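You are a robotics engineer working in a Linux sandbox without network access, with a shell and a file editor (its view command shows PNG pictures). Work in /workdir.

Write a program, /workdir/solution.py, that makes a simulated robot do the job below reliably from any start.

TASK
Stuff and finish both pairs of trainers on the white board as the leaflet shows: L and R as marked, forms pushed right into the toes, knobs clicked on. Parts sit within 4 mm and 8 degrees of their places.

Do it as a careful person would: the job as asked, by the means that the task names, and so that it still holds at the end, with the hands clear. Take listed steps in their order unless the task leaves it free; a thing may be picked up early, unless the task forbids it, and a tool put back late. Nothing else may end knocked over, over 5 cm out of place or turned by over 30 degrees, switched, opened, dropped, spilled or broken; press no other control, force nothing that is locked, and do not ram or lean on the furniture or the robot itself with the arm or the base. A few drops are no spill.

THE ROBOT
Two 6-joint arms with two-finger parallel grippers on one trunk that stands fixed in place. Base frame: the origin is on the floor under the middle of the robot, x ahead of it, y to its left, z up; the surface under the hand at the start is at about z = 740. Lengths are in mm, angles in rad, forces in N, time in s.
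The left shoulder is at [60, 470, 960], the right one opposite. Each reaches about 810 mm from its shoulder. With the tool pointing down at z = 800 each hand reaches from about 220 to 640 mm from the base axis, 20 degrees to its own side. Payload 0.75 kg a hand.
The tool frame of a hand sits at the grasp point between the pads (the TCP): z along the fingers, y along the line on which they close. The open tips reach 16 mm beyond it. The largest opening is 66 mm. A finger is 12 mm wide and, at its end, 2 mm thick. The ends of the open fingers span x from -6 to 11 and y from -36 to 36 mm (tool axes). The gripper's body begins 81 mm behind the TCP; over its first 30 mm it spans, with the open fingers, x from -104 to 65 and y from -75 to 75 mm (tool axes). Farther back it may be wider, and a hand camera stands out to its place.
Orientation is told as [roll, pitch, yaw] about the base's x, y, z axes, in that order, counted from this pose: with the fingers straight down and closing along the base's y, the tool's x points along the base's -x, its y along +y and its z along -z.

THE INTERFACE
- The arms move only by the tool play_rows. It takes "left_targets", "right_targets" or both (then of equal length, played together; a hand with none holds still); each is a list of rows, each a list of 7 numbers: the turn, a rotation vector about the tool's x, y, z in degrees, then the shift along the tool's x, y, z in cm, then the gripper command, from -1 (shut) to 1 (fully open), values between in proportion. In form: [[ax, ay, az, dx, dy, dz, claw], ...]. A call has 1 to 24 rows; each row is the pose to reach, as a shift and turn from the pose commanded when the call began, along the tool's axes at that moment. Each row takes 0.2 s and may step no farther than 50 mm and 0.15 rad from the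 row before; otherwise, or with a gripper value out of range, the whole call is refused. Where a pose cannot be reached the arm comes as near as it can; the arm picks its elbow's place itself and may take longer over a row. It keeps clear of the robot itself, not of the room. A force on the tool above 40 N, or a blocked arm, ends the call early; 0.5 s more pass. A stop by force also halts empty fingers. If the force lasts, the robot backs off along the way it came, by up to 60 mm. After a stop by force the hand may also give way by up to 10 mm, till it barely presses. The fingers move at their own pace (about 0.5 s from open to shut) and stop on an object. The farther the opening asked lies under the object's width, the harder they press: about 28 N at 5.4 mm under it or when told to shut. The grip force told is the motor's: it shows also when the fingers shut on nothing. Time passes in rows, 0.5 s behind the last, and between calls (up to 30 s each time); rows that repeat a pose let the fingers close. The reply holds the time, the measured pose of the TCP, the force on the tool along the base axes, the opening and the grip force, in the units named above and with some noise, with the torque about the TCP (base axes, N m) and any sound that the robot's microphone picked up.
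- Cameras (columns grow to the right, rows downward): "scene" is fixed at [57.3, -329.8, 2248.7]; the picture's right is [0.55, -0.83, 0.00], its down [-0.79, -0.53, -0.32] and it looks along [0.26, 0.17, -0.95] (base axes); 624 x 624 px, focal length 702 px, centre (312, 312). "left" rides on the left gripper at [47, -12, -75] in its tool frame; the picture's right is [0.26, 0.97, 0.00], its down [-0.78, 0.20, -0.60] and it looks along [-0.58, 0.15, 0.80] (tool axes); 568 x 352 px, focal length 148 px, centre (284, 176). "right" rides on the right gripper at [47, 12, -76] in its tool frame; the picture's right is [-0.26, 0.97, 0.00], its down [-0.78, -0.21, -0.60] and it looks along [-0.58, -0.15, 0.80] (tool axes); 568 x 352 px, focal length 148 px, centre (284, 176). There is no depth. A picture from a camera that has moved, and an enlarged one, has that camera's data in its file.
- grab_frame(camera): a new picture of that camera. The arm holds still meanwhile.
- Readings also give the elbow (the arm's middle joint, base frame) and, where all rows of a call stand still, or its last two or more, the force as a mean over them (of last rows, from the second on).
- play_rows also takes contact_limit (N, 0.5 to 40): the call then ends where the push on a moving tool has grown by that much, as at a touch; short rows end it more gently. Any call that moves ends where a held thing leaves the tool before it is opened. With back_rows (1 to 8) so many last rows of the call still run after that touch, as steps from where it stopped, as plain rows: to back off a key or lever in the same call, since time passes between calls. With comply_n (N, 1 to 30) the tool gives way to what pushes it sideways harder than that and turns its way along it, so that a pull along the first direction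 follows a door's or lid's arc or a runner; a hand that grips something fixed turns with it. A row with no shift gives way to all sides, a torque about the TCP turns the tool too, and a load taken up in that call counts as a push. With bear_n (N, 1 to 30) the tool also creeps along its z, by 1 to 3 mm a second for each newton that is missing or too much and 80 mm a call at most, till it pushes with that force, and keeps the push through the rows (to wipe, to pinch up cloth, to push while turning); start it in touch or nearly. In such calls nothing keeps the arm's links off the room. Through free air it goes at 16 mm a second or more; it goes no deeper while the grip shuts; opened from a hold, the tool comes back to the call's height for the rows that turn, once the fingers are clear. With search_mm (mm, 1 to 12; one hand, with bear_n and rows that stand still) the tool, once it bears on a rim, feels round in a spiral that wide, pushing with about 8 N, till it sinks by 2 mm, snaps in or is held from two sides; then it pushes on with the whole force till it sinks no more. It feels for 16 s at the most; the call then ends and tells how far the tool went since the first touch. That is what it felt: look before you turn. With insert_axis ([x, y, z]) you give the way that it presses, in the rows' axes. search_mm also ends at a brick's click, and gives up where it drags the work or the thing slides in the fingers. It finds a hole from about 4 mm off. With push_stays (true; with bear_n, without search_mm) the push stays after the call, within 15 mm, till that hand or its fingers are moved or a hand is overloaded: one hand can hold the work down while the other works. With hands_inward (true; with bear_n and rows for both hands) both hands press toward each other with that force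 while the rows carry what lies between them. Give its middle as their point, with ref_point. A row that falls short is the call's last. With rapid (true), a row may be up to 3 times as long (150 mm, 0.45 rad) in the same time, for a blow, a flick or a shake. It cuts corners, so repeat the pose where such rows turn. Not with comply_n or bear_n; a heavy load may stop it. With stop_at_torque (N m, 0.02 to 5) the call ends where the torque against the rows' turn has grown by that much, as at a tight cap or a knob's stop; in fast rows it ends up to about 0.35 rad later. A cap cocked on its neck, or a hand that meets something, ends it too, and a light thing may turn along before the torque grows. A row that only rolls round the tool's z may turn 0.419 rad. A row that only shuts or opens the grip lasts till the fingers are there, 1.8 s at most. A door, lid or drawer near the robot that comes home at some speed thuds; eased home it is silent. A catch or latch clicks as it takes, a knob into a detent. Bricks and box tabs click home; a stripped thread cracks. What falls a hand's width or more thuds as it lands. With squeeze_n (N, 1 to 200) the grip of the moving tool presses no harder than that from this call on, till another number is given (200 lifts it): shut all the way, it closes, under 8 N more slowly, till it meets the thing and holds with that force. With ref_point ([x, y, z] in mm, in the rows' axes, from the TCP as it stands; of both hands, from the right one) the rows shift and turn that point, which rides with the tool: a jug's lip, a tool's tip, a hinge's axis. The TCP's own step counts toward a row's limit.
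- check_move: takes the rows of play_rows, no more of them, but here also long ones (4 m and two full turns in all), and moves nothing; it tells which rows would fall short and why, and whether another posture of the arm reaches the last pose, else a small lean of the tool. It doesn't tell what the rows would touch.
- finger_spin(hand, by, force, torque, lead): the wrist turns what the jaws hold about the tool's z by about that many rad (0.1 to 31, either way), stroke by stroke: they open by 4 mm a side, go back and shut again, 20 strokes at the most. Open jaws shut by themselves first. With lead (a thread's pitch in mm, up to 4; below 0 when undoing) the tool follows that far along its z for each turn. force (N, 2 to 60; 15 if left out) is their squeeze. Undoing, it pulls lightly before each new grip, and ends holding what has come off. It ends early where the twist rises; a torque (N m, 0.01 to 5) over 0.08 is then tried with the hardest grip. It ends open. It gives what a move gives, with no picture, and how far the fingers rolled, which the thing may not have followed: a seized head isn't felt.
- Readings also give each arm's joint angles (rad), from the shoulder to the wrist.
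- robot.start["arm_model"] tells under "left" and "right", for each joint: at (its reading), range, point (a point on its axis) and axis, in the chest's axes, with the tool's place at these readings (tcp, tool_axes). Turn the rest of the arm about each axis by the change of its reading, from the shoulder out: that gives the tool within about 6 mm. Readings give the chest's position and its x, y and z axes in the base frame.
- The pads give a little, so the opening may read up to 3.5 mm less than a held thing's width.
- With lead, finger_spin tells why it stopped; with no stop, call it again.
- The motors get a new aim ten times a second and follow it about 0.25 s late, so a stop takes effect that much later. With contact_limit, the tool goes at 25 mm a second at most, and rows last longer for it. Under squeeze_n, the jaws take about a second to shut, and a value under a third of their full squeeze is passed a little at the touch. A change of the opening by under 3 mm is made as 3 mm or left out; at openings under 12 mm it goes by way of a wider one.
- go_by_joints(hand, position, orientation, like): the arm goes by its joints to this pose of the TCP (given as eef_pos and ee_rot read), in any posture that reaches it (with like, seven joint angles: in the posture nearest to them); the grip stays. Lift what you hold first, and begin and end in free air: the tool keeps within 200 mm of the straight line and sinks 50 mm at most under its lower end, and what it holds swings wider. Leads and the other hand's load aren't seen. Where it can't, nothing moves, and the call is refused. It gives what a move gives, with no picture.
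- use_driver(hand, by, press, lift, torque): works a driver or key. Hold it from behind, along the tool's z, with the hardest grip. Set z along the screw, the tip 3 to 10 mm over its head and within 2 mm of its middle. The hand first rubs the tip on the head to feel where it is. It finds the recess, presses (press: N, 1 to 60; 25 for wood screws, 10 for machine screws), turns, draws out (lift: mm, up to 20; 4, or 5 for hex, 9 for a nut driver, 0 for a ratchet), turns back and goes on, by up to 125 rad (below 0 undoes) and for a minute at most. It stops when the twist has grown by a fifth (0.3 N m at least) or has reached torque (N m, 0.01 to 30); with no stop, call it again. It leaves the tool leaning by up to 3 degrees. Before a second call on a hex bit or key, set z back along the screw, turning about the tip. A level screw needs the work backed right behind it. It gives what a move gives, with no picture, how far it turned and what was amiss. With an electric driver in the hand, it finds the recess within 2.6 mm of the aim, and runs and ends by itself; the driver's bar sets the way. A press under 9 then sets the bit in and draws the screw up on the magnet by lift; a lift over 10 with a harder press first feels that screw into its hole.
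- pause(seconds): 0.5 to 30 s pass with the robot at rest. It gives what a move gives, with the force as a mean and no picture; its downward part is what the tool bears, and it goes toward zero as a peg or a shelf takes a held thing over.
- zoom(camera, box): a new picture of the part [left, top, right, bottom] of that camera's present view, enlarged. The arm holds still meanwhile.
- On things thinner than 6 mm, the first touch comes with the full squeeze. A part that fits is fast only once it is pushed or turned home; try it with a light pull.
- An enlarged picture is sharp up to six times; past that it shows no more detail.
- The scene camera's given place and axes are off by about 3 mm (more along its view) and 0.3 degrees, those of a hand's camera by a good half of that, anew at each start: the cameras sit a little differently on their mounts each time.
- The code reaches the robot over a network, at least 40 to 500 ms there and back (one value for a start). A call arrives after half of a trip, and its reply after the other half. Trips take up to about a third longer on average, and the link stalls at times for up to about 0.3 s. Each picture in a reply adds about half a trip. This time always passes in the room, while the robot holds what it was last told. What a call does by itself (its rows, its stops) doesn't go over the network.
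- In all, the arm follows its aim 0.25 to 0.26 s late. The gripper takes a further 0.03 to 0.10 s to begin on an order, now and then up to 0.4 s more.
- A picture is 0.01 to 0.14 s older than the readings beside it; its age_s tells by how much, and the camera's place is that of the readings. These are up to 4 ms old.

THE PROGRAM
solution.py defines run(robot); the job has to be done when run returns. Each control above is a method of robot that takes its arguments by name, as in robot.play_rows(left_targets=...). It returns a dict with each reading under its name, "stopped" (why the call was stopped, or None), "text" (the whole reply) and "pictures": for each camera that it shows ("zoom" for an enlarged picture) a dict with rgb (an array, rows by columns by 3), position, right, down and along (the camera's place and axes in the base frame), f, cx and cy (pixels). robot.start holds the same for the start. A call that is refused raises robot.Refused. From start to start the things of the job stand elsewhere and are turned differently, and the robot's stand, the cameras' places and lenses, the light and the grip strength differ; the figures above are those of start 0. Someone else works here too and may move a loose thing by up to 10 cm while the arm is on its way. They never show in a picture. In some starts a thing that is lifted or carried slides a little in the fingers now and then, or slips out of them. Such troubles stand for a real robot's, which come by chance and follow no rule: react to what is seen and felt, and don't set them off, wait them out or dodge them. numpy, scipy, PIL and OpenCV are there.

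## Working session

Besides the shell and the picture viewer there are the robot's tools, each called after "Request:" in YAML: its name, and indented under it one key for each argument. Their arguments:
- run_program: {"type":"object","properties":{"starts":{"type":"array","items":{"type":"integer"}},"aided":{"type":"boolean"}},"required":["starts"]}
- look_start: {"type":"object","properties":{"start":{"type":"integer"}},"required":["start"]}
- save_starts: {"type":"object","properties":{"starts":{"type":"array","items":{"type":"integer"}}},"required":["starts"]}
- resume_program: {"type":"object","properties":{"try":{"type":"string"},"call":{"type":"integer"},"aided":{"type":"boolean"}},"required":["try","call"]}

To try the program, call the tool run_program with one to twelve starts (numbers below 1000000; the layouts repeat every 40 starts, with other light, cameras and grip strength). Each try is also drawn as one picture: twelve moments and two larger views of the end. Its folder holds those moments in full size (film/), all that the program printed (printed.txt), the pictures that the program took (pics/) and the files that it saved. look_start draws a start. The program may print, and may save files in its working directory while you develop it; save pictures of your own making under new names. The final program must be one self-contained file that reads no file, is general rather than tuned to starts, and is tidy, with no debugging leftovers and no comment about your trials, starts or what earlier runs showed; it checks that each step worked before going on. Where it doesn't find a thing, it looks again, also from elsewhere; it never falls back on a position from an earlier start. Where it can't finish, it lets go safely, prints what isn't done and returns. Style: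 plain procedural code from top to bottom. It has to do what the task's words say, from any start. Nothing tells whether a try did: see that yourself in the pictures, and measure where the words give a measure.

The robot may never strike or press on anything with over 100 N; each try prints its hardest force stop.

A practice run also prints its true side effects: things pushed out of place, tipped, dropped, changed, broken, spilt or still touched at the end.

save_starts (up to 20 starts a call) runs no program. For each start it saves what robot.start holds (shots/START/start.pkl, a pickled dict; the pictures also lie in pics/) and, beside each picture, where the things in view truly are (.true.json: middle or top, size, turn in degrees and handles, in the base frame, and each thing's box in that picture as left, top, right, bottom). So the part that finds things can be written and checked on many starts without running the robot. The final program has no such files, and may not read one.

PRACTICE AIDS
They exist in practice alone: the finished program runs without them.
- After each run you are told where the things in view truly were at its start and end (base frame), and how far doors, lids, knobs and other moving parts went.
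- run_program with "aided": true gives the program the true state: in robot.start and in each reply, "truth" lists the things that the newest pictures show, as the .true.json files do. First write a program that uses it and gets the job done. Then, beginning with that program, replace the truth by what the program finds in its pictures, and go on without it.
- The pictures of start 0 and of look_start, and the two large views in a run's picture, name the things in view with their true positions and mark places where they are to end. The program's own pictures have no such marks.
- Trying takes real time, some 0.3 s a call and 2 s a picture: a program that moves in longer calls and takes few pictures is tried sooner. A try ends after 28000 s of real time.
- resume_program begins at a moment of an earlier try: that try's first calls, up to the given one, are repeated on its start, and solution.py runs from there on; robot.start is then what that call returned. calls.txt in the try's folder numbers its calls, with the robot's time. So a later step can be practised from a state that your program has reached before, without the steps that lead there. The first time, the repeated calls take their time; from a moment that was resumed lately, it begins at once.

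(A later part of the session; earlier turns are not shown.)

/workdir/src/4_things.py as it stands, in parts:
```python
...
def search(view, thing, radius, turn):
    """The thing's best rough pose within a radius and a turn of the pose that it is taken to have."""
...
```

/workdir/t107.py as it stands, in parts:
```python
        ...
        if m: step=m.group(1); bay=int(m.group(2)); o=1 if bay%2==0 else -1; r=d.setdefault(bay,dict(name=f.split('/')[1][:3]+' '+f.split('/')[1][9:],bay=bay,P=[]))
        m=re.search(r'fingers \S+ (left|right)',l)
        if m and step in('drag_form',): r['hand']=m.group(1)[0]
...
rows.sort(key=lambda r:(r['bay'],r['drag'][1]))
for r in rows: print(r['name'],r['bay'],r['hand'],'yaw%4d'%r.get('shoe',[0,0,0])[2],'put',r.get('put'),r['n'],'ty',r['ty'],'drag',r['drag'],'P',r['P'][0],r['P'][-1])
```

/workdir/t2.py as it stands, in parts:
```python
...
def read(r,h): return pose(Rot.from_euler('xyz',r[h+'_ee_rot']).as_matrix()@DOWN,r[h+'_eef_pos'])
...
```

Request:
run_program:
  starts: [200,201,203,204,207,208,211,212,213,214,215,219]
  aided: true

```text
start 200: the program ran to its end; ended at 1318 s after 892 calls; force stops 0; side effects: none; picture: runs/078_start200/film.png
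truly, at the start (base frame, mm): small black trainer middle [519.0, -297.0, 787.0], turned -91.0 degrees; small shoe form middle [325.0, 401.0, 756.0], turned 115.0 degrees; small black trainer middle [537.0, 396.0, 787.0], turned -108.0 degrees; small shoe form middle [346.0, 266.0, 756.0], turned -178.0 degrees; small orange trainer middle [518.0, 232.0, 787.0], turned -83.0 degrees; small shoe form middle [343.0, -305.0, 756.0], turned -3.0 degrees; small orange trainer middle [615.0, -448.0, 787.0], turned 75.0 degrees; small shoe form middle [412.0, -503.0, 756.0], turned -51.0 degrees; black size ring middle [330.0, -93.0, 747.0], turned 17.0 degrees; orange size ring middle [291.0, -39.0, 747.0], turned -9.0 degrees; yellow lot card middle [306.0, -212.0, 782.0], turned -7.0 degrees; lacing knob middle [340.0, 165.0, 746.0], turned -17.0 degrees; lacing knob middle [315.0, 103.0, 746.0], turned -178.0 degrees; lacing knob middle [274.0, 27.0, 746.0], turned -160.0 degrees; lacing knob middle [344.0, -41.0, 746.0], turned 88.0 degrees; small black left trainer tongue middle [521.0, -296.0, 805.0], turned to 0.0 degrees (shut -40.0, open 75.0)
truly, at the end (base frame, mm): small black trainer middle [489.0, 115.0, 795.0], turned -90.0 degrees; small shoe form middle [533.0, 14.0, 783.0], turned -92.0 degrees; small black trainer middle [489.0, 16.0, 795.0], turned -90.0 degrees; small shoe form middle [534.0, 115.0, 783.0], turned -87.0 degrees; small orange trainer middle [490.0, -87.0, 795.0], turned -88.0 degrees; small shoe form middle [533.0, -84.0, 783.0], turned -87.0 degrees; small orange trainer middle [489.0, -184.0, 795.0], turned -91.0 degrees; small shoe form middle [533.0, -185.0, 783.0], turned -91.0 degrees; black size ring middle [377.0,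 65.0, 763.0], turned 35.0 degrees; orange size ring middle [376.0, -135.0, 763.0], turned -83.0 degrees; yellow lot card middle [609.0, -37.0, 793.0], turned -90.0 degrees; lacing knob middle [531.0, 115.0, 822.0], turned -15.0 degrees; lacing knob middle [530.0, 15.0, 822.0], turned 109.0 degrees; lacing knob middle [531.0, -85.0, 822.0], turned -159.0 degrees; lacing knob middle [531.0, -185.0, 822.0], turned 88.0 degrees
truly, parts that move: small black left trainer tongue turns from -40 (shut) to 75 (open) degrees: 0 at the start, -0.3 to 54.7 on the way, 1 at the end; small orange left trainer tongue turns from -40 (shut) to 75 (open) degrees: 0 at the start, -0.5 to 53.8 on the way, 0.7 at the end; small orange right trainer tongue turns from -40 (shut) to 75 (open) degrees: 0 at the start, 0 to 48.6 on the way, 0.6 at the end; small black right trainer tongue turns from -40 (shut) to 75 (open) degrees: 0 at the start, -0.3 to 54.3 on the way, 0.9 at the end
Trouble: the form is not where it was

start 201: the program ran to its end; ended at 1571 s after 997 calls; force stops 0; side effects: none; picture: runs/078_start201/film.png
truly, at the start (base frame, mm): small black trainer middle [491.0, -329.0, 787.0], turned -92.0 degrees; small shoe form middle [285.0, 421.0, 756.0], turned -172.0 degrees; small black trainer middle [460.0, 386.0, 787.0], turned -85.0 degrees; small shoe form middle [289.0, 219.0, 756.0], turned 11.0 degrees; small orange trainer middle [469.0, 241.0, 787.0], turned -85.0 degrees; small shoe form middle [315.0, -292.0, 756.0], turned 7.0 degrees; small orange trainer middle [577.0, -501.0, 787.0], turned 61.0 degrees; small shoe form middle [293.0, -433.0, 756.0], turned 121.0 degrees; black size ring middle [229.0, -149.0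, 747.0], turned -90.0 degrees; orange size ring middle [225.0, -286.0, 747.0], turned 106.0 degrees; yellow lot card middle [268.0, -203.0, 782.0], turned 0.0 degrees; lacing knob middle [258.0, 135.0, 746.0], turned -90.0 degrees; lacing knob middle [244.0, 63.0, 746.0], turned 14.0 degrees; lacing knob middle [271.0, -43.0, 746.0], turned 27.0 degrees; lacing knob middle [235.0, -103.0, 746.0], turned 8.0 degrees; small black left trainer tongue middle [493.0, -328.0, 805.0], turned to 0.0 degrees (shut -40.0, open 75.0)
truly, at the end (base frame, mm): small black trainer middle [441.0, 114.0, 795.0], turned -89.0 degrees; small shoe form middle [487.0, 113.0, 783.0], turned -90.0 degrees; small black trainer middle [440.0, 15.0, 795.0], turned -90.0 degrees; small shoe form middle [482.0, 14.0, 783.0], turned -93.0 degrees; small orange trainer middle [439.0, -86.0, 795.0], turned -90.0 degrees; small shoe form middle [485.0, -86.0, 783.0], turned -88.0 degrees; small orange trainer middle [440.0, -184.0, 795.0], turned -90.0 degrees; small shoe form middle [484.0, -181.0, 783.0], turned -89.0 degrees; black size ring middle [326.0, 65.0, 763.0], turned -179.0 degrees; orange size ring middle [326.0, -135.0, 763.0], turned -30.0 degrees; yellow lot card middle [556.0, -36.0, 793.0], turned -90.0 degrees; lacing knob middle [482.0, 114.0, 822.0], turned -74.0 degrees; lacing knob middle [480.0, -86.0, 822.0], turned 15.0 degrees; lacing knob middle [481.0, 15.0, 822.0], turned -47.0 degrees; lacing knob middle [481.0, -185.0, 822.0], turned 72.0 degrees
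truly, parts that move: small black left trainer tongue turns from -40 (shut) to 75 (open) degrees: 0 at the start, -0.3 to 54.2 on the way, 0.5 at the end; small orange left trainer tongue turns from -40 (shut) to 75 (open) degrees: 0 at the start, -0.3 to 54.7 on the way, 0.9 at the end; small orange right trainer tongue turns from -40 (shut) to 75 (open) degrees: 0 at the start, -0.3 to 54.2 on the way, 0.5 at the end; small black right trainer tongue turns from -40 (shut) to 75 (open) degrees: 0 at the start, -0.4 to 55.5 on the way, 0.2 at the end

start 203: the program ran to its end; ended at 2555 s after 1361 calls; force stops 1, the hardest at 40 N; side effects: none; picture: runs/078_start203/film.png
truly, at the start (base frame, mm): small black trainer middle [591.0, -303.0, 787.0], turned -63.0 degrees; small shoe form middle [494.0, 424.0, 756.0], turned 129.0 degrees; small black trainer middle [725.0, 436.0, 787.0], turned 48.0 degrees; small shoe form middle [472.0, 287.0, 756.0], turned -153.0 degrees; small orange trainer middle [657.0, 233.0, 787.0], turned 79.0 degrees; small shoe form middle [407.0, -296.0, 756.0], turned 19.0 degrees; small orange trainer middle [675.0, -515.0, 787.0], turned 101.0 degrees; small shoe form middle [410.0, -450.0, 756.0], turned 4.0 degrees; black size ring middle [423.0, -135.0, 747.0], turned -43.0 degrees; orange size ring middle [386.0, -80.0, 747.0], turned -86.0 degrees; yellow lot card middle [413.0, -195.0, 782.0], turned -5.0 degrees; lacing knob middle [422.0, 150.0, 746.0], turned -76.0 degrees; lacing knob middle [440.0, 64.0, 746.0], turned -53.0 degrees; lacing knob middle [379.0, 20.0, 746.0], turned 79.0 degrees; lacing knob middle [431.0, -21.0, 746.0], turned -30.0 degrees; small black left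 trainer tongue middle [592.0, -302.0, 805.0], turned to 0.0 degrees (shut -40.0, open 75.0)
truly, at the end (base frame, mm): small black trainer middle [589.0, 114.0, 795.0], turned -90.0 degrees; small shoe form middle [636.0, 14.0, 783.0], turned -90.0 degrees; small black trainer middle [592.0, 16.0, 795.0], turned -93.0 degrees; small shoe form middle [635.0, 113.0, 783.0], turned -94.0 degrees; small orange trainer middle [590.0, -86.0, 795.0], turned -89.0 degrees; small shoe form middle [636.0, -185.0, 783.0], turned -88.0 degrees; small orange trainer middle [590.0, -186.0, 795.0], turned -89.0 degrees; small shoe form middle [634.0, -84.0, 783.0], turned -86.0 degrees; black size ring middle [423.0, -135.0, 747.0], turned -43.0 degrees; orange size ring middle [386.0, -80.0, 747.0], turned -86.0 degrees; yellow lot card middle [413.0, -195.0, 782.0], turned -5.0 degrees; lacing knob middle [630.0, 115.0, 822.0], turned -105.0 degrees; lacing knob middle [440.0, 64.0, 746.0], turned -53.0 degrees; lacing knob middle [634.0, 13.0, 822.0], turned 21.0 degrees; lacing knob middle [632.0, -85.0, 822.0], turned -13.0 degrees
truly, parts that move: small black left trainer tongue turns from -40 (shut) to 75 (open) degrees: 0 at the start, -0.3 to 53.5 on the way, 0.3 at the end; small orange left trainer tongue turns from -40 (shut) to 75 (open) degrees: 0 at the start, 0 to 47.5 on the way, 0.8 at the end; small orange right trainer tongue turns from -40 (shut) to 75 (open) degrees: 0 at the start, -0.8 to 54 on the way, 1.6 at the end; small black right trainer tongue turns from -40 (shut) to 75 (open) degrees: 0 at the start, -0.8 to 62.7 on the way, 0.3 at the end
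Trouble: the right arm was stopped: stopped in row 1 (right hand): the force on the tool passed its limit at 40 N (the readings are from after the stop); the commanded pose is now the measured one
Trouble: the knob is not to be seen
Trouble: the knob is not to be seen
Trouble: the knob is not where it was
Trouble: the knob is not to be seen
Trouble: the knob is not to be seen
FAILED at 32 a knob on the orange R trainer

start 204: the program ran to its end; ended at 1593 s after 978 calls; force stops 0; side effects: none; picture: runs/078_start204/film.png
truly, at the start (base frame, mm): small black trainer middle [555.0, -238.0, 787.0], turned -92.0 degrees; small shoe form middle [279.0, 430.0, 756.0], turned 134.0 degrees; small black trainer middle [517.0, 418.0, 787.0], turned -78.0 degrees; small shoe form middle [322.0, 282.0, 756.0], turned 176.0 degrees; small orange trainer middle [518.0, 279.0, 787.0], turned -86.0 degrees; small shoe form middle [348.0, -262.0, 756.0], turned 30.0 degrees; small orange trainer middle [535.0, -459.0, 787.0], turned -37.0 degrees; small shoe form middle [346.0, -470.0, 756.0], turned 162.0 degrees; black size ring middle [324.0, -105.0, 747.0], turned 1.0 degrees; orange size ring middle [315.0, -33.0, 747.0], turned 50.0 degrees; yellow lot card middle [312.0, -163.0, 782.0], turned -5.0 degrees; lacing knob middle [339.0, 122.0, 746.0], turned -93.0 degrees; lacing knob middle [312.0, 194.0, 746.0], turned 67.0 degrees; lacing knob middle [335.0, 60.0, 746.0], turned 130.0 degrees; lacing knob middle [283.0, 55.0, 746.0], turned -167.0 degrees; small black left trainer tongue middle [557.0, -238.0, 805.0], turned to 0.0 degrees (shut -40.0, open 75.0)
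truly, at the end (base frame, mm): small black trainer middle [490.0, 164.0, 795.0], turned -90.0 degrees; small shoe form middle [535.0, 62.0, 783.0], turned -93.0 degrees; small black trainer middle [491.0, 65.0, 795.0], turned -91.0 degrees; small shoe form middle [534.0, 165.0, 783.0], turned -89.0 degrees; small orange trainer middle [490.0, -37.0, 795.0], turned -89.0 degrees; small shoe form middle [535.0, -35.0, 783.0], turned -89.0 degrees; small orange trainer middle [490.0, -135.0, 795.0], turned -90.0 degrees; small shoe form middle [534.0, -136.0, 783.0], turned -89.0 degrees; black size ring middle [377.0, 114.0, 763.0], turned 32.0 degrees; orange size ring middle [377.0, -85.0, 763.0], turned 49.0 degrees; yellow lot card middle [316.0, -138.0, 754.0], turned -5.0 degrees; lacing knob middle [532.0, 63.0, 822.0], turned -93.0 degrees; lacing knob middle [531.0, 165.0, 822.0], turned 66.0 degrees; lacing knob middle [531.0, -36.0, 822.0], turned 147.0 degrees; lacing knob middle [531.0, -135.0, 822.0], turned -168.0 degrees
truly, parts that move: small black left trainer tongue turns from -40 (shut) to 75 (open) degrees: 0 at the start, -0.3 to 54 on the way, 0.8 at the end; small orange left trainer tongue turns from -40 (shut) to 75 (open) degrees: 0 at the start, 0 to 46.3 on the way, 0.7 at the end; small black right trainer tongue turns from -40 (shut) to 75 (open) degrees: 0 at the start, -4.7 to 54.3 on the way, 0.2 at the end; small orange right trainer tongue turns from -40 (shut) to 75 (open) degrees: 0 at the start, -0.3 to 54.2 on the way, 0.8 at the end
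Trouble: the orange L shoe is not where it was
Trouble: the card does not go into the slot as it is held
Trouble: the card is not where it was
Trouble: the card is not where it was
Trouble: the card is not where it was
Trouble: the card is not where it was
FAILED at 39 the card in its slot

start 207: the program ran to its end; ended at 1486 s after 943 calls; force stops 0; side effects: none; picture: runs/078_start207/film.png
truly, at the start (base frame, mm): small black trainer middle [477.0, -195.0, 787.0], turned -99.0 degrees; small shoe form middle [348.0, 574.0, 756.0], turned 51.0 degrees; small black trainer middle [584.0, 555.0, 787.0], turned 65.0 degrees; small shoe form middle [321.0, 329.0, 756.0], turned -10.0 degrees; small orange trainer middle [561.0, 364.0, 787.0], turned -117.0 degrees; small shoe form middle [294.0, -253.0, 756.0], turned 20.0 degrees; small orange trainer middle [673.0, -349.0, 787.0], turned -79.0 degrees; small shoe form middle [366.0, -401.0, 756.0], turned 96.0 degrees; black size ring middle [336.0, -19.0, 747.0], turned -1.0 degrees; orange size ring middle [287.0, 23.0, 747.0], turned 170.0 degrees; yellow lot card middle [300.0, -92.0, 782.0], turned 7.0 degrees; lacing knob middle [392.0, 290.0, 746.0], turned -94.0 degrees; lacing knob middle [343.0, 160.0, 746.0], turned 144.0 degrees; lacing knob middle [284.0, 146.0, 746.0], turned 138.0 degrees; lacing knob middle [345.0, 106.0, 746.0], turned -162.0 degrees; small black left trainer tongue middle [480.0, -195.0, 805.0], turned to 0.0 degrees (shut -40.0, open 75.0)
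truly, at the end (base frame, mm): small black trainer middle [490.0, 213.0, 795.0], turned -89.0 degrees; small shoe form middle [537.0, 214.0, 783.0], turned -87.0 degrees; small black trainer middle [491.0, 115.0, 795.0], turned -90.0 degrees; small shoe form middle [536.0, 115.0, 783.0], turned -92.0 degrees; small orange trainer middle [491.0, 16.0, 795.0], turned -92.0 degrees; small shoe form middle [538.0, 14.0, 783.0], turned -94.0 degrees; small orange trainer middle [490.0, -85.0, 795.0], turned -90.0 degrees; small shoe form middle [535.0, -83.0, 783.0], turned -86.0 degrees; black size ring middle [377.0, 164.0, 763.0], turned 14.0 degrees; orange size ring middle [378.0, -35.0, 763.0], turned -114.0 degrees; yellow lot card middle [606.0, 65.0, 793.0], turned 90.0 degrees; lacing knob middle [532.0, 214.0, 822.0], turned -92.0 degrees; lacing knob middle [532.0, 115.0, 822.0], turned 146.0 degrees; lacing knob middle [531.0, -86.0, 822.0], turned 139.0 degrees; lacing knob middle [533.0, 15.0, 822.0], turned 154.0 degrees
truly, parts that move: small black left trainer tongue turns from -40 (shut) to 75 (open) degrees: 0 at the start, -0.3 to 54.3 on the way, 1.2 at the end; small orange left trainer tongue turns from -40 (shut) to 75 (open) degrees: 0 at the start, -3.1 to 50.6 on the way, 0 at the end; small black right trainer tongue turns from -40 (shut) to 75 (open) degrees: 0 at the start, -0.3 to 54.2 on the way, 0.9 at the end; small orange right trainer tongue turns from -40 (shut) to 75 (open) degrees: 0 at the start, -0.3 to 54 on the way, 1.1 at the end
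Trouble: the black L shoe is not where it was

start 208: the program ran to its end; ended at 1570 s after 926 calls; force stops 0; side effects: none; picture: runs/078_start208/film.png
truly, at the start (base frame, mm): small black trainer middle [527.0, -297.0, 787.0], turned -93.0 degrees; small shoe form middle [325.0, 417.0, 756.0], turned -136.0 degrees; small black trainer middle [523.0, 445.0, 787.0], turned -93.0 degrees; small shoe form middle [314.0, 283.0, 756.0], turned 167.0 degrees; small orange trainer middle [498.0, 274.0, 787.0], turned -81.0 degrees; small shoe form middle [344.0, -252.0, 756.0], turned 8.0 degrees; small orange trainer middle [565.0, -475.0, 787.0], turned 131.0 degrees; small shoe form middle [337.0, -443.0, 756.0], turned 0.0 degrees; black size ring middle [271.0, 72.0, 747.0], turned 27.0 degrees; orange size ring middle [262.0, -80.0, 747.0], turned -49.0 degrees; yellow lot card middle [300.0, -155.0, 782.0], turned 7.0 degrees; lacing knob middle [290.0, 196.0, 746.0], turned -88.0 degrees; lacing knob middle [290.0, 143.0, 746.0], turned -67.0 degrees; lacing knob middle [332.0, 74.0, 746.0], turned -53.0 degrees; lacing knob middle [332.0, -83.0, 746.0], turned -74.0 degrees; card stand middle [300.0, -155.0, 749.0], turned 7.0 degrees
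truly, at the end (base frame, mm): small black trainer middle [490.0, 163.0, 795.0], turned -89.0 degrees; small shoe form middle [535.0, 62.0, 783.0], turned -90.0 degrees; small black trainer middle [490.0, 65.0, 795.0], turned -90.0 degrees; small shoe form middle [536.0, 166.0, 783.0], turned -88.0 degrees; small orange trainer middle [491.0, -36.0, 795.0], turned -88.0 degrees; small shoe form middle [536.0, -135.0, 783.0], turned -91.0 degrees; small orange trainer middle [490.0, -135.0, 795.0], turned -89.0 degrees; small shoe form middle [535.0, -34.0, 783.0], turned -86.0 degrees; black size ring middle [376.0, 115.0, 763.0], turned 146.0 degrees; orange size ring middle [376.0, -85.0, 763.0], turned 42.0 degrees; yellow lot card middle [606.0, 14.0, 793.0], turned 90.0 degrees; lacing knob middle [531.0, 64.0, 822.0], turned 168.0 degrees; lacing knob middle [532.0, 165.0, 822.0], turned -51.0 degrees; lacing knob middle [532.0, -34.0, 822.0], turned -38.0 degrees; lacing knob middle [531.0, -135.0, 822.0], turned 123.0 degrees
truly, parts that move: small orange left trainer tongue turns from -40 (shut) to 75 (open) degrees: 0 at the start, 0 to 47.6 on the way, 0.7 at the end; small black left trainer tongue turns from -40 (shut) to 75 (open) degrees: 0 at the start, -0.3 to 54.5 on the way, 1.3 at the end; small black right trainer tongue turns from -40 (shut) to 75 (open) degrees: 0 at the start, -0.3 to 53.9 on the way, 0.2 at the end; small orange right trainer tongue turns from -40 (shut) to 75 (open) degrees: 0 at the start, -0.4 to 54.4 on the way, 0.9 at the end
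Trouble: the form is not held well
Trouble: the left arm was stopped: out of reach
Trouble: the left arm was stopped: stopped in row 4 (left hand): the held thing left the tool; the commanded pose is now the measured one

start 211: the program ran to its end; ended at 1875 s after 990 calls; force stops 0; side effects: none; picture: runs/078_start211/film.png
truly, at the start (base frame, mm): small black trainer middle [492.0, -325.0, 787.0], turned 89.0 degrees; small shoe form middle [319.0, 404.0, 756.0], turned 15.0 degrees; small black trainer middle [608.0, 369.0, 787.0], turned 76.0 degrees; small shoe form middle [281.0, 261.0, 756.0], turned -167.0 degrees; small orange trainer middle [451.0, 217.0, 787.0], turned 94.0 degrees; small shoe form middle [286.0, -380.0, 756.0], turned 68.0 degrees; small orange trainer middle [477.0, -515.0, 787.0], turned 41.0 degrees; small shoe form middle [291.0, -547.0, 756.0], turned 19.0 degrees; black size ring middle [213.0, 32.0, 747.0], turned 74.0 degrees; orange size ring middle [283.0, -45.0, 747.0], turned -138.0 degrees; yellow lot card middle [261.0, -254.0, 782.0], turned -4.0 degrees; lacing knob middle [281.0, 149.0, 746.0], turned 36.0 degrees; lacing knob middle [264.0, 78.0, 746.0], turned -76.0 degrees; lacing knob middle [291.0, 12.0, 746.0], turned 172.0 degrees; lacing knob middle [237.0, -128.0, 746.0], turned 165.0 degrees; small black left trainer tongue middle [490.0, -326.0, 805.0], turned to 0.0 degrees (shut -40.0, open 75.0)
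truly, at the end (base frame, mm): small black trainer middle [440.0, 116.0, 795.0], turned -91.0 degrees; small shoe form middle [483.0, 117.0, 783.0], turned -90.0 degrees; small black trainer middle [441.0, 16.0, 795.0], turned -91.0 degrees; small shoe form middle [485.0, 15.0, 783.0], turned -93.0 degrees; small orange trainer middle [440.0, -87.0, 795.0], turned -90.0 degrees; small shoe form middle [485.0, -184.0, 783.0], turned -87.0 degrees; small orange trainer middle [439.0, -185.0, 795.0], turned -90.0 degrees; black size ring middle [326.0, 65.0, 763.0], turned -150.0 degrees; orange size ring middle [327.0, -135.0, 763.0], turned 161.0 degrees; yellow lot card middle [556.0, -36.0, 793.0], turned -90.0 degrees; lacing knob middle [482.0, 15.0, 822.0], turned 36.0 degrees; lacing knob middle [481.0, 116.0, 822.0], turned -76.0 degrees; lacing knob middle [481.0, -185.0, 822.0], turned 173.0 degrees; lacing knob middle [481.0, -87.0, 822.0], turned -74.0 degrees
truly, parts that move: small black left trainer tongue turns from -40 (shut) to 75 (open) degrees: 0 at the start, -0.4 to 54.2 on the way, 0.8 at the end; small orange left trainer tongue turns from -40 (shut) to 75 (open) degrees: 0 at the start, -0.2 to 53.8 on the way, 0.8 at the end; small orange right trainer tongue turns from -40 (shut) to 75 (open) degrees: 0 at the start, -0.3 to 54.6 on the way, 1.3 at the end; small black right trainer tongue turns from -40 (shut) to 75 (open) degrees: 0 at the start, -0.3 to 54.4 on the way, 0.4 at the end

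start 212: the program ran to its end; ended at 1851 s after 1162 calls; force stops 0; side effects: none; picture: runs/078_start212/film.png
truly, at the start (base frame, mm): small black trainer middle [624.0, -252.0, 787.0], turned 73.0 degrees; small shoe form middle [473.0, 474.0, 756.0], turned -6.0 degrees; small black trainer middle [673.0, 539.0, 787.0], turned 171.0 degrees; small shoe form middle [485.0, 340.0, 756.0], turned 164.0 degrees; small orange trainer middle [691.0, 354.0, 787.0], turned -91.0 degrees; small shoe form middle [411.0, -201.0, 756.0], turned -8.0 degrees; small orange trainer middle [672.0, -402.0, 787.0], turned 85.0 degrees; small shoe form middle [426.0, -367.0, 756.0], turned -20.0 degrees; black size ring middle [396.0, -8.0, 747.0], turned 170.0 degrees; orange size ring middle [408.0, 47.0, 747.0], turned 18.0 degrees; yellow lot card middle [414.0, -74.0, 782.0], turned 24.0 degrees; lacing knob middle [413.0, 285.0, 746.0], turned -83.0 degrees; lacing knob middle [396.0, 181.0, 746.0], turned 112.0 degrees; lacing knob middle [383.0, 101.0, 746.0], turned -58.0 degrees; lacing knob middle [440.0, 105.0, 746.0], turned 22.0 degrees; card stand middle [414.0, -74.0, 749.0], turned 24.0 degrees
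truly, at the end (base frame, mm): small black trainer middle [590.0, 213.0, 795.0], turned -89.0 degrees; small shoe form middle [635.0, 115.0, 783.0], turned -90.0 degrees; small black trainer middle [590.0, 115.0, 795.0], turned -90.0 degrees; small shoe form middle [635.0, 213.0, 783.0], turned -91.0 degrees; small orange trainer middle [589.0, 16.0, 795.0], turned -91.0 degrees; small shoe form middle [632.0, -86.0, 783.0], turned -91.0 degrees; small orange trainer middle [589.0, -86.0, 795.0], turned -89.0 degrees; small shoe form middle [633.0, 15.0, 783.0], turned -94.0 degrees; black size ring middle [477.0, 164.0, 763.0], turned 171.0 degrees; orange size ring middle [477.0, -34.0, 763.0], turned 3.0 degrees; yellow lot card middle [705.0, 65.0, 794.0], turned 90.0 degrees; lacing knob middle [631.0, 214.0, 822.0], turned 174.0 degrees; lacing knob middle [630.0, 16.0, 822.0], turned 71.0 degrees; lacing knob middle [631.0, -86.0, 822.0], turned -56.0 degrees; lacing knob middle [631.0, 114.0, 822.0], turned -21.0 degrees
truly, parts that move: small orange left trainer tongue turns from -40 (shut) to 75 (open) degrees: 0 at the start, -0.3 to 54.4 on the way, 0.6 at the end; small black left trainer tongue turns from -40 (shut) to 75 (open) degrees: 0 at the start, -0.4 to 53.2 on the way, 0.6 at the end; small black right trainer tongue turns from -40 (shut) to 75 (open) degrees: 0 at the start, -0.2 to 54.1 on the way, 0.3 at the end; small orange right trainer tongue turns from -40 (shut) to 75 (open) degrees: 0 at the start, -0.3 to 55 on the way, 0.5 at the end
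Trouble: the left arm was stopped: out of reach
Trouble: the orange R shoe is not where it was

start 213: the program ran to its end; ended at 1960 s after 1100 calls; force stops 0; side effects: none; picture: runs/078_start213/film.png
truly, at the start (base frame, mm): small black trainer middle [564.0, -136.0, 787.0], turned -94.0 degrees; small shoe form middle [372.0, 548.0, 756.0], turned -29.0 degrees; small black trainer middle [601.0, 597.0, 787.0], turned -126.0 degrees; small shoe form middle [365.0, 394.0, 756.0], turned -85.0 degrees; small orange trainer middle [577.0, 393.0, 787.0], turned -105.0 degrees; small shoe form middle [386.0, -168.0, 756.0], turned -3.0 degrees; small orange trainer middle [618.0, -348.0, 787.0], turned 162.0 degrees; small shoe form middle [461.0, -306.0, 756.0], turned 52.0 degrees; black size ring middle [327.0, 24.0, 747.0], turned -58.0 degrees; orange size ring middle [344.0, 90.0, 747.0], turned 43.0 degrees; yellow lot card middle [366.0, -57.0, 782.0], turned 1.0 degrees; lacing knob middle [380.0, 315.0, 746.0], turned 23.0 degrees; lacing knob middle [364.0, 234.0, 746.0], turned 50.0 degrees; lacing knob middle [392.0, 150.0, 746.0], turned 110.0 degrees; lacing knob middle [375.0, 36.0, 746.0], turned -179.0 degrees; card stand middle [366.0, -57.0, 749.0], turned 1.0 degrees
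truly, at the end (base frame, mm): small black trainer middle [541.0, 265.0, 795.0], turned -90.0 degrees; small shoe form middle [585.0, 265.0, 783.0], turned -89.0 degrees; small black trainer middle [541.0, 164.0, 795.0], turned -90.0 degrees; small shoe form middle [587.0, 164.0, 783.0], turned -95.0 degrees; small orange trainer middle [540.0, 65.0, 795.0], turned -90.0 degrees; small shoe form middle [584.0, 66.0, 783.0], turned -87.0 degrees; small orange trainer middle [539.0, -36.0, 795.0], turned -91.0 degrees; small shoe form middle [584.0, -38.0, 783.0], turned -89.0 degrees; black size ring middle [428.0, 214.0, 763.0], turned -59.0 degrees; orange size ring middle [427.0, 15.0, 763.0], turned 46.0 degrees; yellow lot card middle [656.0, 113.0, 793.0], turned 89.0 degrees; lacing knob middle [581.0, 65.0, 822.0], turned -51.0 degrees; lacing knob middle [582.0, 265.0, 822.0], turned 62.0 degrees; lacing knob middle [583.0, 163.0, 822.0], turned 109.0 degrees; lacing knob middle [580.0, -37.0, 822.0], turned -139.0 degrees
truly, parts that move: small orange left trainer tongue turns from -40 (shut) to 75 (open) degrees: 0 at the start, -0.3 to 54.3 on the way, 0.5 at the end; small black left trainer tongue turns from -40 (shut) to 75 (open) degrees: 0 at the start, -0.4 to 55.4 on the way, 0.7 at the end; small black right trainer tongue turns from -40 (shut) to 75 (open) degrees: 0 at the start, -0.8 to 54.3 on the way, 0.6 at the end; small orange right trainer tongue turns from -40 (shut) to 75 (open) degrees: 0 at the start, -1.2 to 53.8 on the way, 0.9 at the end
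Trouble: the left arm was stopped: stopped in row 5 (left hand): the held thing left the tool; the commanded pose is now the measured one
Trouble: the fingers miss the form
Trouble: the fingers miss the form
Trouble: the fingers miss the form

start 214: the program ran to its end; ended at 1663 s after 1127 calls; force stops 0; side effects: none; picture: runs/078_start214/film.png
truly, at the start (base frame, mm): small black trainer middle [598.0, -252.0, 787.0], turned -81.0 degrees; small shoe form middle [382.0, 423.0, 756.0], turned 54.0 degrees; small black trainer middle [576.0, 479.0, 787.0], turned 34.0 degrees; small shoe form middle [448.0, 284.0, 756.0], turned 161.0 degrees; small orange trainer middle [663.0, 273.0, 787.0], turned 98.0 degrees; small shoe form middle [435.0, -261.0, 756.0], turned -2.0 degrees; small orange trainer middle [618.0, -413.0, 787.0], turned -68.0 degrees; small shoe form middle [402.0, -432.0, 756.0], turned -4.0 degrees; black size ring middle [432.0, -73.0, 747.0], turned 63.0 degrees; orange size ring middle [367.0, -90.0, 747.0], turned 46.0 degrees; yellow lot card middle [418.0, -153.0, 782.0], turned 0.0 degrees; lacing knob middle [404.0, 187.0, 746.0], turned -23.0 degrees; lacing knob middle [445.0, 117.0, 746.0], turned -78.0 degrees; lacing knob middle [412.0, 67.0, 746.0], turned -154.0 degrees; lacing knob middle [404.0, -16.0, 746.0], turned -70.0 degrees; small black left trainer tongue middle [600.0, -251.0, 805.0], turned to 0.0 degrees (shut -40.0, open 75.0)
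truly, at the end (base frame, mm): small black trainer middle [589.0, 164.0, 795.0], turned -89.0 degrees; small shoe form middle [635.0, 164.0, 783.0], turned -89.0 degrees; small black trainer middle [591.0, 66.0, 795.0], turned -92.0 degrees; small shoe form middle [636.0, 69.0, 783.0], turned -90.0 degrees; small orange trainer middle [589.0, -36.0, 795.0], turned -90.0 degrees; small shoe form middle [634.0, -136.0, 783.0], turned -91.0 degrees; small orange trainer middle [590.0, -133.0, 795.0], turned -91.0 degrees; black size ring middle [477.0, 114.0, 763.0], turned 70.0 degrees; orange size ring middle [477.0, -86.0, 763.0], turned 33.0 degrees; yellow lot card middle [706.0, 14.0, 793.0], turned 90.0 degrees; lacing knob middle [632.0, 65.0, 822.0], turned -109.0 degrees; lacing knob middle [630.0, 165.0, 822.0], turned -120.0 degrees; lacing knob middle [631.0, -135.0, 822.0], turned -156.0 degrees; lacing knob middle [630.0, -35.0, 822.0], turned -44.0 degrees
truly, parts that move: small black left trainer tongue turns from -40 (shut) to 75 (open) degrees: 0 at the start, 0 to 50 on the way, 0.4 at the end; small orange left trainer tongue turns from -40 (shut) to 75 (open) degrees: 0 at the start, -0.5 to 58.1 on the way, 0.8 at the end; small black right trainer tongue turns from -40 (shut) to 75 (open) degrees: 0 at the start, -0.3 to 54 on the way, 0.5 at the end; small orange right trainer tongue turns from -40 (shut) to 75 (open) degrees: 0 at the start, -0.3 to 54.4 on the way, 0.7 at the end

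start 215: the program ran to its end; ended at 1507 s after 967 calls; force stops 0; side effects: none; picture: runs/078_start215/film.png
truly, at the start (base frame, mm): small black trainer middle [576.0, -196.0, 787.0], turned -72.0 degrees; small shoe form middle [387.0, 459.0, 756.0], turned -146.0 degrees; small black trainer middle [609.0, 571.0, 787.0], turned 81.0 degrees; small shoe form middle [365.0, 327.0, 756.0], turned 0.0 degrees; small orange trainer middle [575.0, 387.0, 787.0], turned 137.0 degrees; small shoe form middle [385.0, -225.0, 756.0], turned 25.0 degrees; small orange trainer middle [706.0, -337.0, 787.0], turned -90.0 degrees; small shoe form middle [404.0, -417.0, 756.0], turned 171.0 degrees; black size ring middle [358.0, -51.0, 747.0], turned 45.0 degrees; orange size ring middle [395.0, 8.0, 747.0], turned -6.0 degrees; yellow lot card middle [375.0, -108.0, 782.0], turned -5.0 degrees; lacing knob middle [391.0, 195.0, 746.0], turned -171.0 degrees; lacing knob middle [371.0, 74.0, 746.0], turned 27.0 degrees; lacing knob middle [321.0, 138.0, 746.0], turned -65.0 degrees; lacing knob middle [337.0, 8.0, 746.0], turned 157.0 degrees; card stand middle [375.0, -108.0, 749.0], turned -5.0 degrees
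truly, at the end (base frame, mm): small black trainer middle [540.0, 214.0, 795.0], turned -90.0 degrees; small shoe form middle [586.0, 214.0, 783.0], turned -86.0 degrees; small black trainer middle [541.0, 115.0, 795.0], turned -90.0 degrees; small shoe form middle [585.0, 114.0, 783.0], turned -90.0 degrees; small orange trainer middle [540.0, 16.0, 795.0], turned -92.0 degrees; small shoe form middle [585.0, 14.0, 783.0], turned -91.0 degrees; small orange trainer middle [540.0, -86.0, 795.0], turned -90.0 degrees; small shoe form middle [584.0, -84.0, 783.0], turned -86.0 degrees; black size ring middle [427.0, 164.0, 763.0], turned 75.0 degrees; orange size ring middle [427.0, -36.0, 763.0], turned -19.0 degrees; yellow lot card middle [656.0, 65.0, 793.0], turned 90.0 degrees; lacing knob middle [582.0, 15.0, 822.0], turned 145.0 degrees; lacing knob middle [581.0, -86.0, 822.0], turned 25.0 degrees; lacing knob middle [582.0, 115.0, 822.0], turned -168.0 degrees; lacing knob middle [581.0, 214.0, 822.0], turned -170.0 degrees
truly, parts that move: small orange left trainer tongue turns from -40 (shut) to 75 (open) degrees: 0 at the start, -0.3 to 54.2 on the way, 0.4 at the end; small black left trainer tongue turns from -40 (shut) to 75 (open) degrees: 0 at the start, -1.9 to 56 on the way, 0.9 at the end; small black right trainer tongue turns from -40 (shut) to 75 (open) degrees: 0 at the start, -1.2 to 51.1 on the way, 0.5 at the end; small orange right trainer tongue turns from -40 (shut) to 75 (open) degrees: 0 at the start, -0.6 to 53.9 on the way, 0.7 at the end

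start 219: the program ran to its end; ended at 1672 s after 1017 calls; force stops 0; side effects: none; picture: runs/078_start219/film.png
truly, at the start (base frame, mm): small black trainer middle [537.0, -195.0, 787.0], turned -96.0 degrees; small shoe form middle [336.0, 536.0, 756.0], turned 166.0 degrees; small black trainer middle [539.0, 534.0, 787.0], turned 77.0 degrees; small shoe form middle [316.0, 397.0, 756.0], turned -178.0 degrees; small orange trainer middle [505.0, 377.0, 787.0], turned -90.0 degrees; small shoe form middle [347.0, -194.0, 756.0], turned -53.0 degrees; small orange trainer middle [586.0, -404.0, 787.0], turned 103.0 degrees; small shoe form middle [371.0, -330.0, 756.0], turned 101.0 degrees; black size ring middle [310.0, 12.0, 747.0], turned -82.0 degrees; orange size ring middle [344.0, 63.0, 747.0], turned -100.0 degrees; yellow lot card middle [318.0, -53.0, 782.0], turned 0.0 degrees; lacing knob middle [335.0, 302.0, 746.0], turned -80.0 degrees; lacing knob middle [295.0, 228.0, 746.0], turned 1.0 degrees; lacing knob middle [325.0, 179.0, 746.0], turned -153.0 degrees; lacing knob middle [331.0, 117.0, 746.0], turned -123.0 degrees; card stand middle [318.0, -53.0, 749.0], turned 0.0 degrees
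truly, at the end (base frame, mm): small black trainer middle [492.0, 264.0, 795.0], turned -90.0 degrees; small shoe form middle [538.0, 265.0, 783.0], turned -89.0 degrees; small black trainer middle [491.0, 164.0, 795.0], turned -90.0 degrees; small shoe form middle [536.0, 163.0, 783.0], turned -92.0 degrees; small orange trainer middle [490.0, 64.0, 795.0], turned -89.0 degrees; small shoe form middle [536.0, 65.0, 783.0], turned -88.0 degrees; small orange trainer middle [490.0, -36.0, 795.0], turned -89.0 degrees; small shoe form middle [535.0, -33.0, 783.0], turned -87.0 degrees; black size ring middle [376.0, 214.0, 763.0], turned -80.0 degrees; orange size ring middle [377.0, 15.0, 763.0], turned -101.0 degrees; yellow lot card middle [606.0, 115.0, 793.0], turned 90.0 degrees; lacing knob middle [532.0, -36.0, 822.0], turned -121.0 degrees; lacing knob middle [533.0, 264.0, 822.0], turned 3.0 degrees; lacing knob middle [532.0, 163.0, 822.0], turned -154.0 degrees; lacing knob middle [531.0, 65.0, 822.0], turned 150.0 degrees; white wax crayon middle [451.0, -843.0, 747.0], turned -90.0 degrees
truly, parts that move: small orange left trainer tongue turns from -40 (shut) to 75 (open) degrees: 0 at the start, -1.2 to 54.2 on the way, -0.1 at the end; small black left trainer tongue turns from -40 (shut) to 75 (open) degrees: 0 at the start, -0.7 to 54.3 on the way, 0.9 at the end; small black right trainer tongue turns from -40 (shut) to 75 (open) degrees: 0 at the start, -0.7 to 54.4 on the way, 1.1 at the end; small orange right trainer tongue turns from -40 (shut) to 75 (open) degrees: 0 at the start, -0.9 to 54.9 on the way, 0.4 at the end
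Trouble: the black L shoe is not where it was
Trouble: the left arm was stopped: stopped in row 1 (left hand): the held thing left the tool; the commanded pose is now the measured one
Trouble: something keeps the hand from the orange R shoe
```

```bash
cd /workdir; cp -r src bak/src_11; python3 - <<'E'
import re
s=open('t107.py').read()
s=s.replace("        m=re.search(r'fingers","        m=re.search(r'GAIN (\\S+)',l)\n        if m: r['g']=m.group(1)\n        m=re.search(r'fingers").replace("r['hand'],","r['hand'],r.get('g'),").replace("'put',r.get('put'),","")
open('t107.py','w').write(s)
E
python3 t107.py 078 | cut -c1-200; python3 t105.py 078 | tail -1
```

```text
078 203 0 l 4.0 yaw   0 7 ty [ 1. -1. -0.  2.  5.] drag [27.  -3.2 -3. ] P [41.  -1.4 -3. ] [46.  -1.7 -2. ]
078 212 0 l 4.0 yaw   0 6 ty [ 0. -0.  2.  1.  4.] drag [28.  -3.2 -1. ] P [40.  -2.4 -2. ] [47.  -1.5 -2. ]
078 201 0 l 4.0 yaw   1 7 ty [-0.  0.  1.  2.  3.] drag [29.  -1.2 -3. ] P [40.  -0.8 -2. ] [47.1 -0.2  0. ]
078 207 0 l 4.0 yaw   0 6 ty [ 1. -1. -1.  3.  4.] drag [29.   0.3  0. ] P [40.   1.3  0. ] [46.  -0.7  2. ]
078 204 0 l 8.0 yaw   0 5 ty [-0. -1.  2.  1.  4.] drag [27.   0.8 -1. ] P [40.   0.6 -1. ] [45.   0.5  1. ]
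078 208 0 l 8.0 yaw   0 6 ty [-1. -1.  0.  4.  5.] drag [26.   0.8 -3. ] P [41.   1.3 -1. ] [47.   1.3  1. ]
078 211 0 l 4.0 yaw   0 7 ty [-0. -3. -2.  2.  5.] drag [30.   0.8  0. ] P [40.1  2.6  0. ] [44.1  0.8  1. ]
078 213 0 l 8.0 yaw   0 6 ty [ 0. -1.  2.  2.  4.] drag [27.   0.8 -2. ] P [40.   1.3 -2. ] [44.1  0.8  1. ]
078 214 0 l 8.0 yaw   1 5 ty [ 0. -1. -1.  3.  4.] drag [28.   1.8 -3. ] P [42.   2.3 -1. ] [47.  -0.5  0. ]
078 219 0 l 4.0 yaw   0 6 ty [ 1. -1.  1.  1.  4.] drag [31.   1.8 -1. ] P [42.1  4.6 -2. ] [47.   1.5  1. ]
078 200 0 l 8.0 yaw   1 5 ty [-0.  0. -0.  2.  4.] drag [28.1  2.8 -1. ] P [39.1  2.6  0. ] [45.   1.3  3. ]
078 215 0 l 8.0 yaw   0 6 ty [ 1. -1.  1.  2.  3.] drag [29.1  2.8 -1. ] P [40.1  2.6  1. ] [47.  -0.5  3. ]
078 214 1 l 4.0 yaw -89 9 ty [0. 0. 1. 3. 2.] drag [29.  -3.2 -1. ] P [40.  -2.4 -4. ] [45.  -3.5 -2. ]
078 203 1 l 8.0 yaw -90 7 ty [ 0. -2.  0.  1.  4.] drag [29.  -1.2 -1. ] P [40.  -1.4 -2. ] [44.  -1.5 -2. ]
078 201 1 l 4.0 yaw   0 8 ty [ 2. -0.  1.  1.  4.] drag [29.   0.8 -0. ] P [39.9  2.4 -0. ] [45.   0.7  2. ]
078 219 1 l 4.0 yaw   1 7 ty [1. 2. 1. 1. 3.] drag [28.9  1.3 -2. ] P [41.9  2.8 -0. ] [47.  -0.1  2. ]
078 208 1 l 8.0 yaw   0 7 ty [0. 1. 1. 2. 2.] drag [27.9  2.8 -1. ] P [39.9  2.7  1. ] [46.  -0.1  3. ]
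078 211 1 l 4.0 yaw   0 7 ty [ 1.  1.  2. -1.  4.] drag [28.9  2.8 -2. ] P [40.8  3.4 -0. ] [46.   0.7  2. ]
078 213 1 l 4.0 yaw   0 9 ty [ 1. -0.  3.  1.  2.] drag [29.   3.3 -1. ] P [40.9  3.   1. ] [48.1 -2.   5. ]
078 200 1 l 4.0 yaw  -1 7 ty [ 0. -0.  2.  2. -0.] drag [25.8  3.7  2. ] P [39.8  3.4  1. ] [43.9  1.6  2. ]
078 204 1 l 4.0 yaw   0 7 ty [ 0.  0. -1.  2.  6.] drag [28.9  3.8 -4. ] P [40.8  4.7 -0. ] [44.   0.8  2. ]
078 207 1 l 8.0 yaw   1 6 ty [-1.  1.  2.  2.  2.] drag [28.8  3.8 -1. ] P [41.8  3.5 -0. ] [45.   0.7  2. ]
078 212 1 l 4.0 yaw   0 7 ty [-0. -0.  3.  0.  5.] drag [29.9  3.8 -0. ] P [40.9  2.7 -0. ] [46.  -0.1  1. ]
078 215 1 l 4.0 yaw   1 6 ty [-0.  0.  0.  2.  5.] drag [29.8  3.9 -3. ] P [41.8  3.5 -1. ] [43.9  1.6  1. ]
078 212 2 r 4.0 yaw  88 7 ty [-0.  0.  1.  3.  3.] drag [29.  -2.2 -4. ] P [41.  -2.4 -2. ] [44.  -0.7 -3. ]
078 214 2 r 8.0 yaw  90 7 ty [ 0. -2.  1.  2.  3.] drag [28.  -1.7 -4. ] P [38.9 -3.1 -2. ] [46.  -2.3 -2. ]
078 215 2 r 4.0 yaw  90 6 ty [-1.  0.  1.  4.  2.] drag [28.  -1.2 -1. ] P [39. -0.  0.] [45.  -1.1  0. ]
078 207 2 l 4.0 yaw  -3 6 ty [-0.  0.  1.  2.  5.] drag [29.  -0.7 -1. ] P [40. -1. -2.] [47.  -0.9 -2. ]
078 208 2 r 4.0 yaw  -2 7 ty [ 1. -1.  1.  2.  4.] drag [28.9  1.8 -2. ] P [40.9  2.4  0. ] [47.  -0.2  2. ]
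078 219 2 l 8.0 yaw   1 8 ty [-2.  1.  1.  2.  3.] drag [29.   1.8 -2. ] P [41.   1.6 -1. ] [46.  -0.5  2. ]
078 201 2 r 4.0 yaw  -3 7 ty [-0.  1.  3.  2.  3.] drag [28.9  2.8 -2. ] P [40.9  2.4  1. ] [46.  -0.3  2. ]
078 200 2 r 8.0 yaw   0 6 ty [ 0. -0.  2.  0.  4.] drag [27.9  3.3 -2. ] P [40.9  2.7  1. ] [45.   0.9  2. ]
078 213 2 r 8.0 yaw  89 7 ty [-1. -0. -0.  4.  5.] drag [28.9  3.3 -3. ] P [39.9  1.4  1. ] [45.  -0.3  3. ]
078 204 2 r 8.0 yaw  -1 6 ty [ 1. -1.  3. -0.  5.] drag [29.9  3.8 -1. ] P [39.9  3.7  1. ] [45.9  1.7  1. ]
078 211 2 r 8.0 yaw  -1 6 ty [1. 1. 1. 1. 3.] drag [27.9  3.8  0. ] P [39.9  3.7  2. ] [44.   0.8  2. ]
078 203 2 r 4.0 yaw   0 6 ty [3. 2. 4. 3. 6.] drag [28.9  4.8 -1. ] P [38.9  4.   1. ] [45.   1.1  2. ]
078 207 3 r 4.0 yaw   0 6 ty [-1. -1.  3.  3.  2.] drag [29.  -3.2 -1. ] P [39.  -2.1 -5. ] [44.9 -3.1 -5. ]
078 211 3 r 4.0 yaw   1 6 ty [ 1. -1.  1.  2.  4.] drag [28.1 -2.7 -2. ] P [40.1 -2.3 -2. ] [46.1 -1.3 -2. ]
078 219 3 r 4.0 yaw   1 7 ty [-0. -0.  1.  2.  3.] drag [29.  -2.7 -3. ] P [38. -2. -4.] [44.9 -3.1 -3. ]
078 201 3 r 4.0 yaw   0 6 ty [ 0. -1.  1.  3.  2.] drag [28.  -1.2 -0. ] P [40.  -0.1 -3. ] [45.  -2.1 -1. ]
078 213 3 r 8.0 yaw   0 7 ty [-2. -2. -2.  1.  0.] drag [30.  -0.7 -2. ] P [40.  -1.4 -2. ] [45.  -0.5 -1. ]
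078 203 3 r 8.0 yaw  -1 7 ty [-0. -0.  3.  1.  3.] drag [28.  -0.2 -1. ] P [38.1  0.3 -2. ] [46.  -1.1 -1. ]
078 215 3 r 4.0 yaw   1 6 ty [ 0.  0. -1.  2.  4.] drag [29.   0.3 -5. ] P [41.  -1.1 -4. ] [46.  -2.1 -3. ]
078 200 3 r 4.0 yaw   0 5 ty [-1. -1.  1.  2.  4.] drag [29.   0.8 -3. ] P [41.   0.3 -2. ] [44.  -0.2 -0. ]
078 204 3 r 4.0 yaw   0 6 ty [0. 0. 1. 2. 3.] drag [29.   0.8 -2. ] P [39.1  0.9 -2. ] [46.1 -0.1 -1. ]
078 208 3 r 4.0 yaw  -1 6 ty [-0. -0.  1.  1.  3.] drag [28.   1.8 -1. ] P [41.2  2.1 -1. ] [46.1 -0.1  2. ]
078 212 3 r 4.0 yaw  89 7 ty [1. 2. 1. 1. 2.] drag [28.9  2.3 -2. ] P [38.9  1.7 -0. ] [43.   0.8  2. ]
078 214 3 r 8.0 yaw   1 6 ty [ 0. -0.  1.  3.  3.] drag [28.9  2.3 -4. ] P [38.2  3.  -4. ] [45.1 -0.1 -0. ]
done 48 [45.51 -0.31  0.48] [1.13 1.29 2.05] [2.13 2.13 2.14 2.21 2.27 2.27 2.4  2.44 3.13 3.13 3.44 3.51]
```

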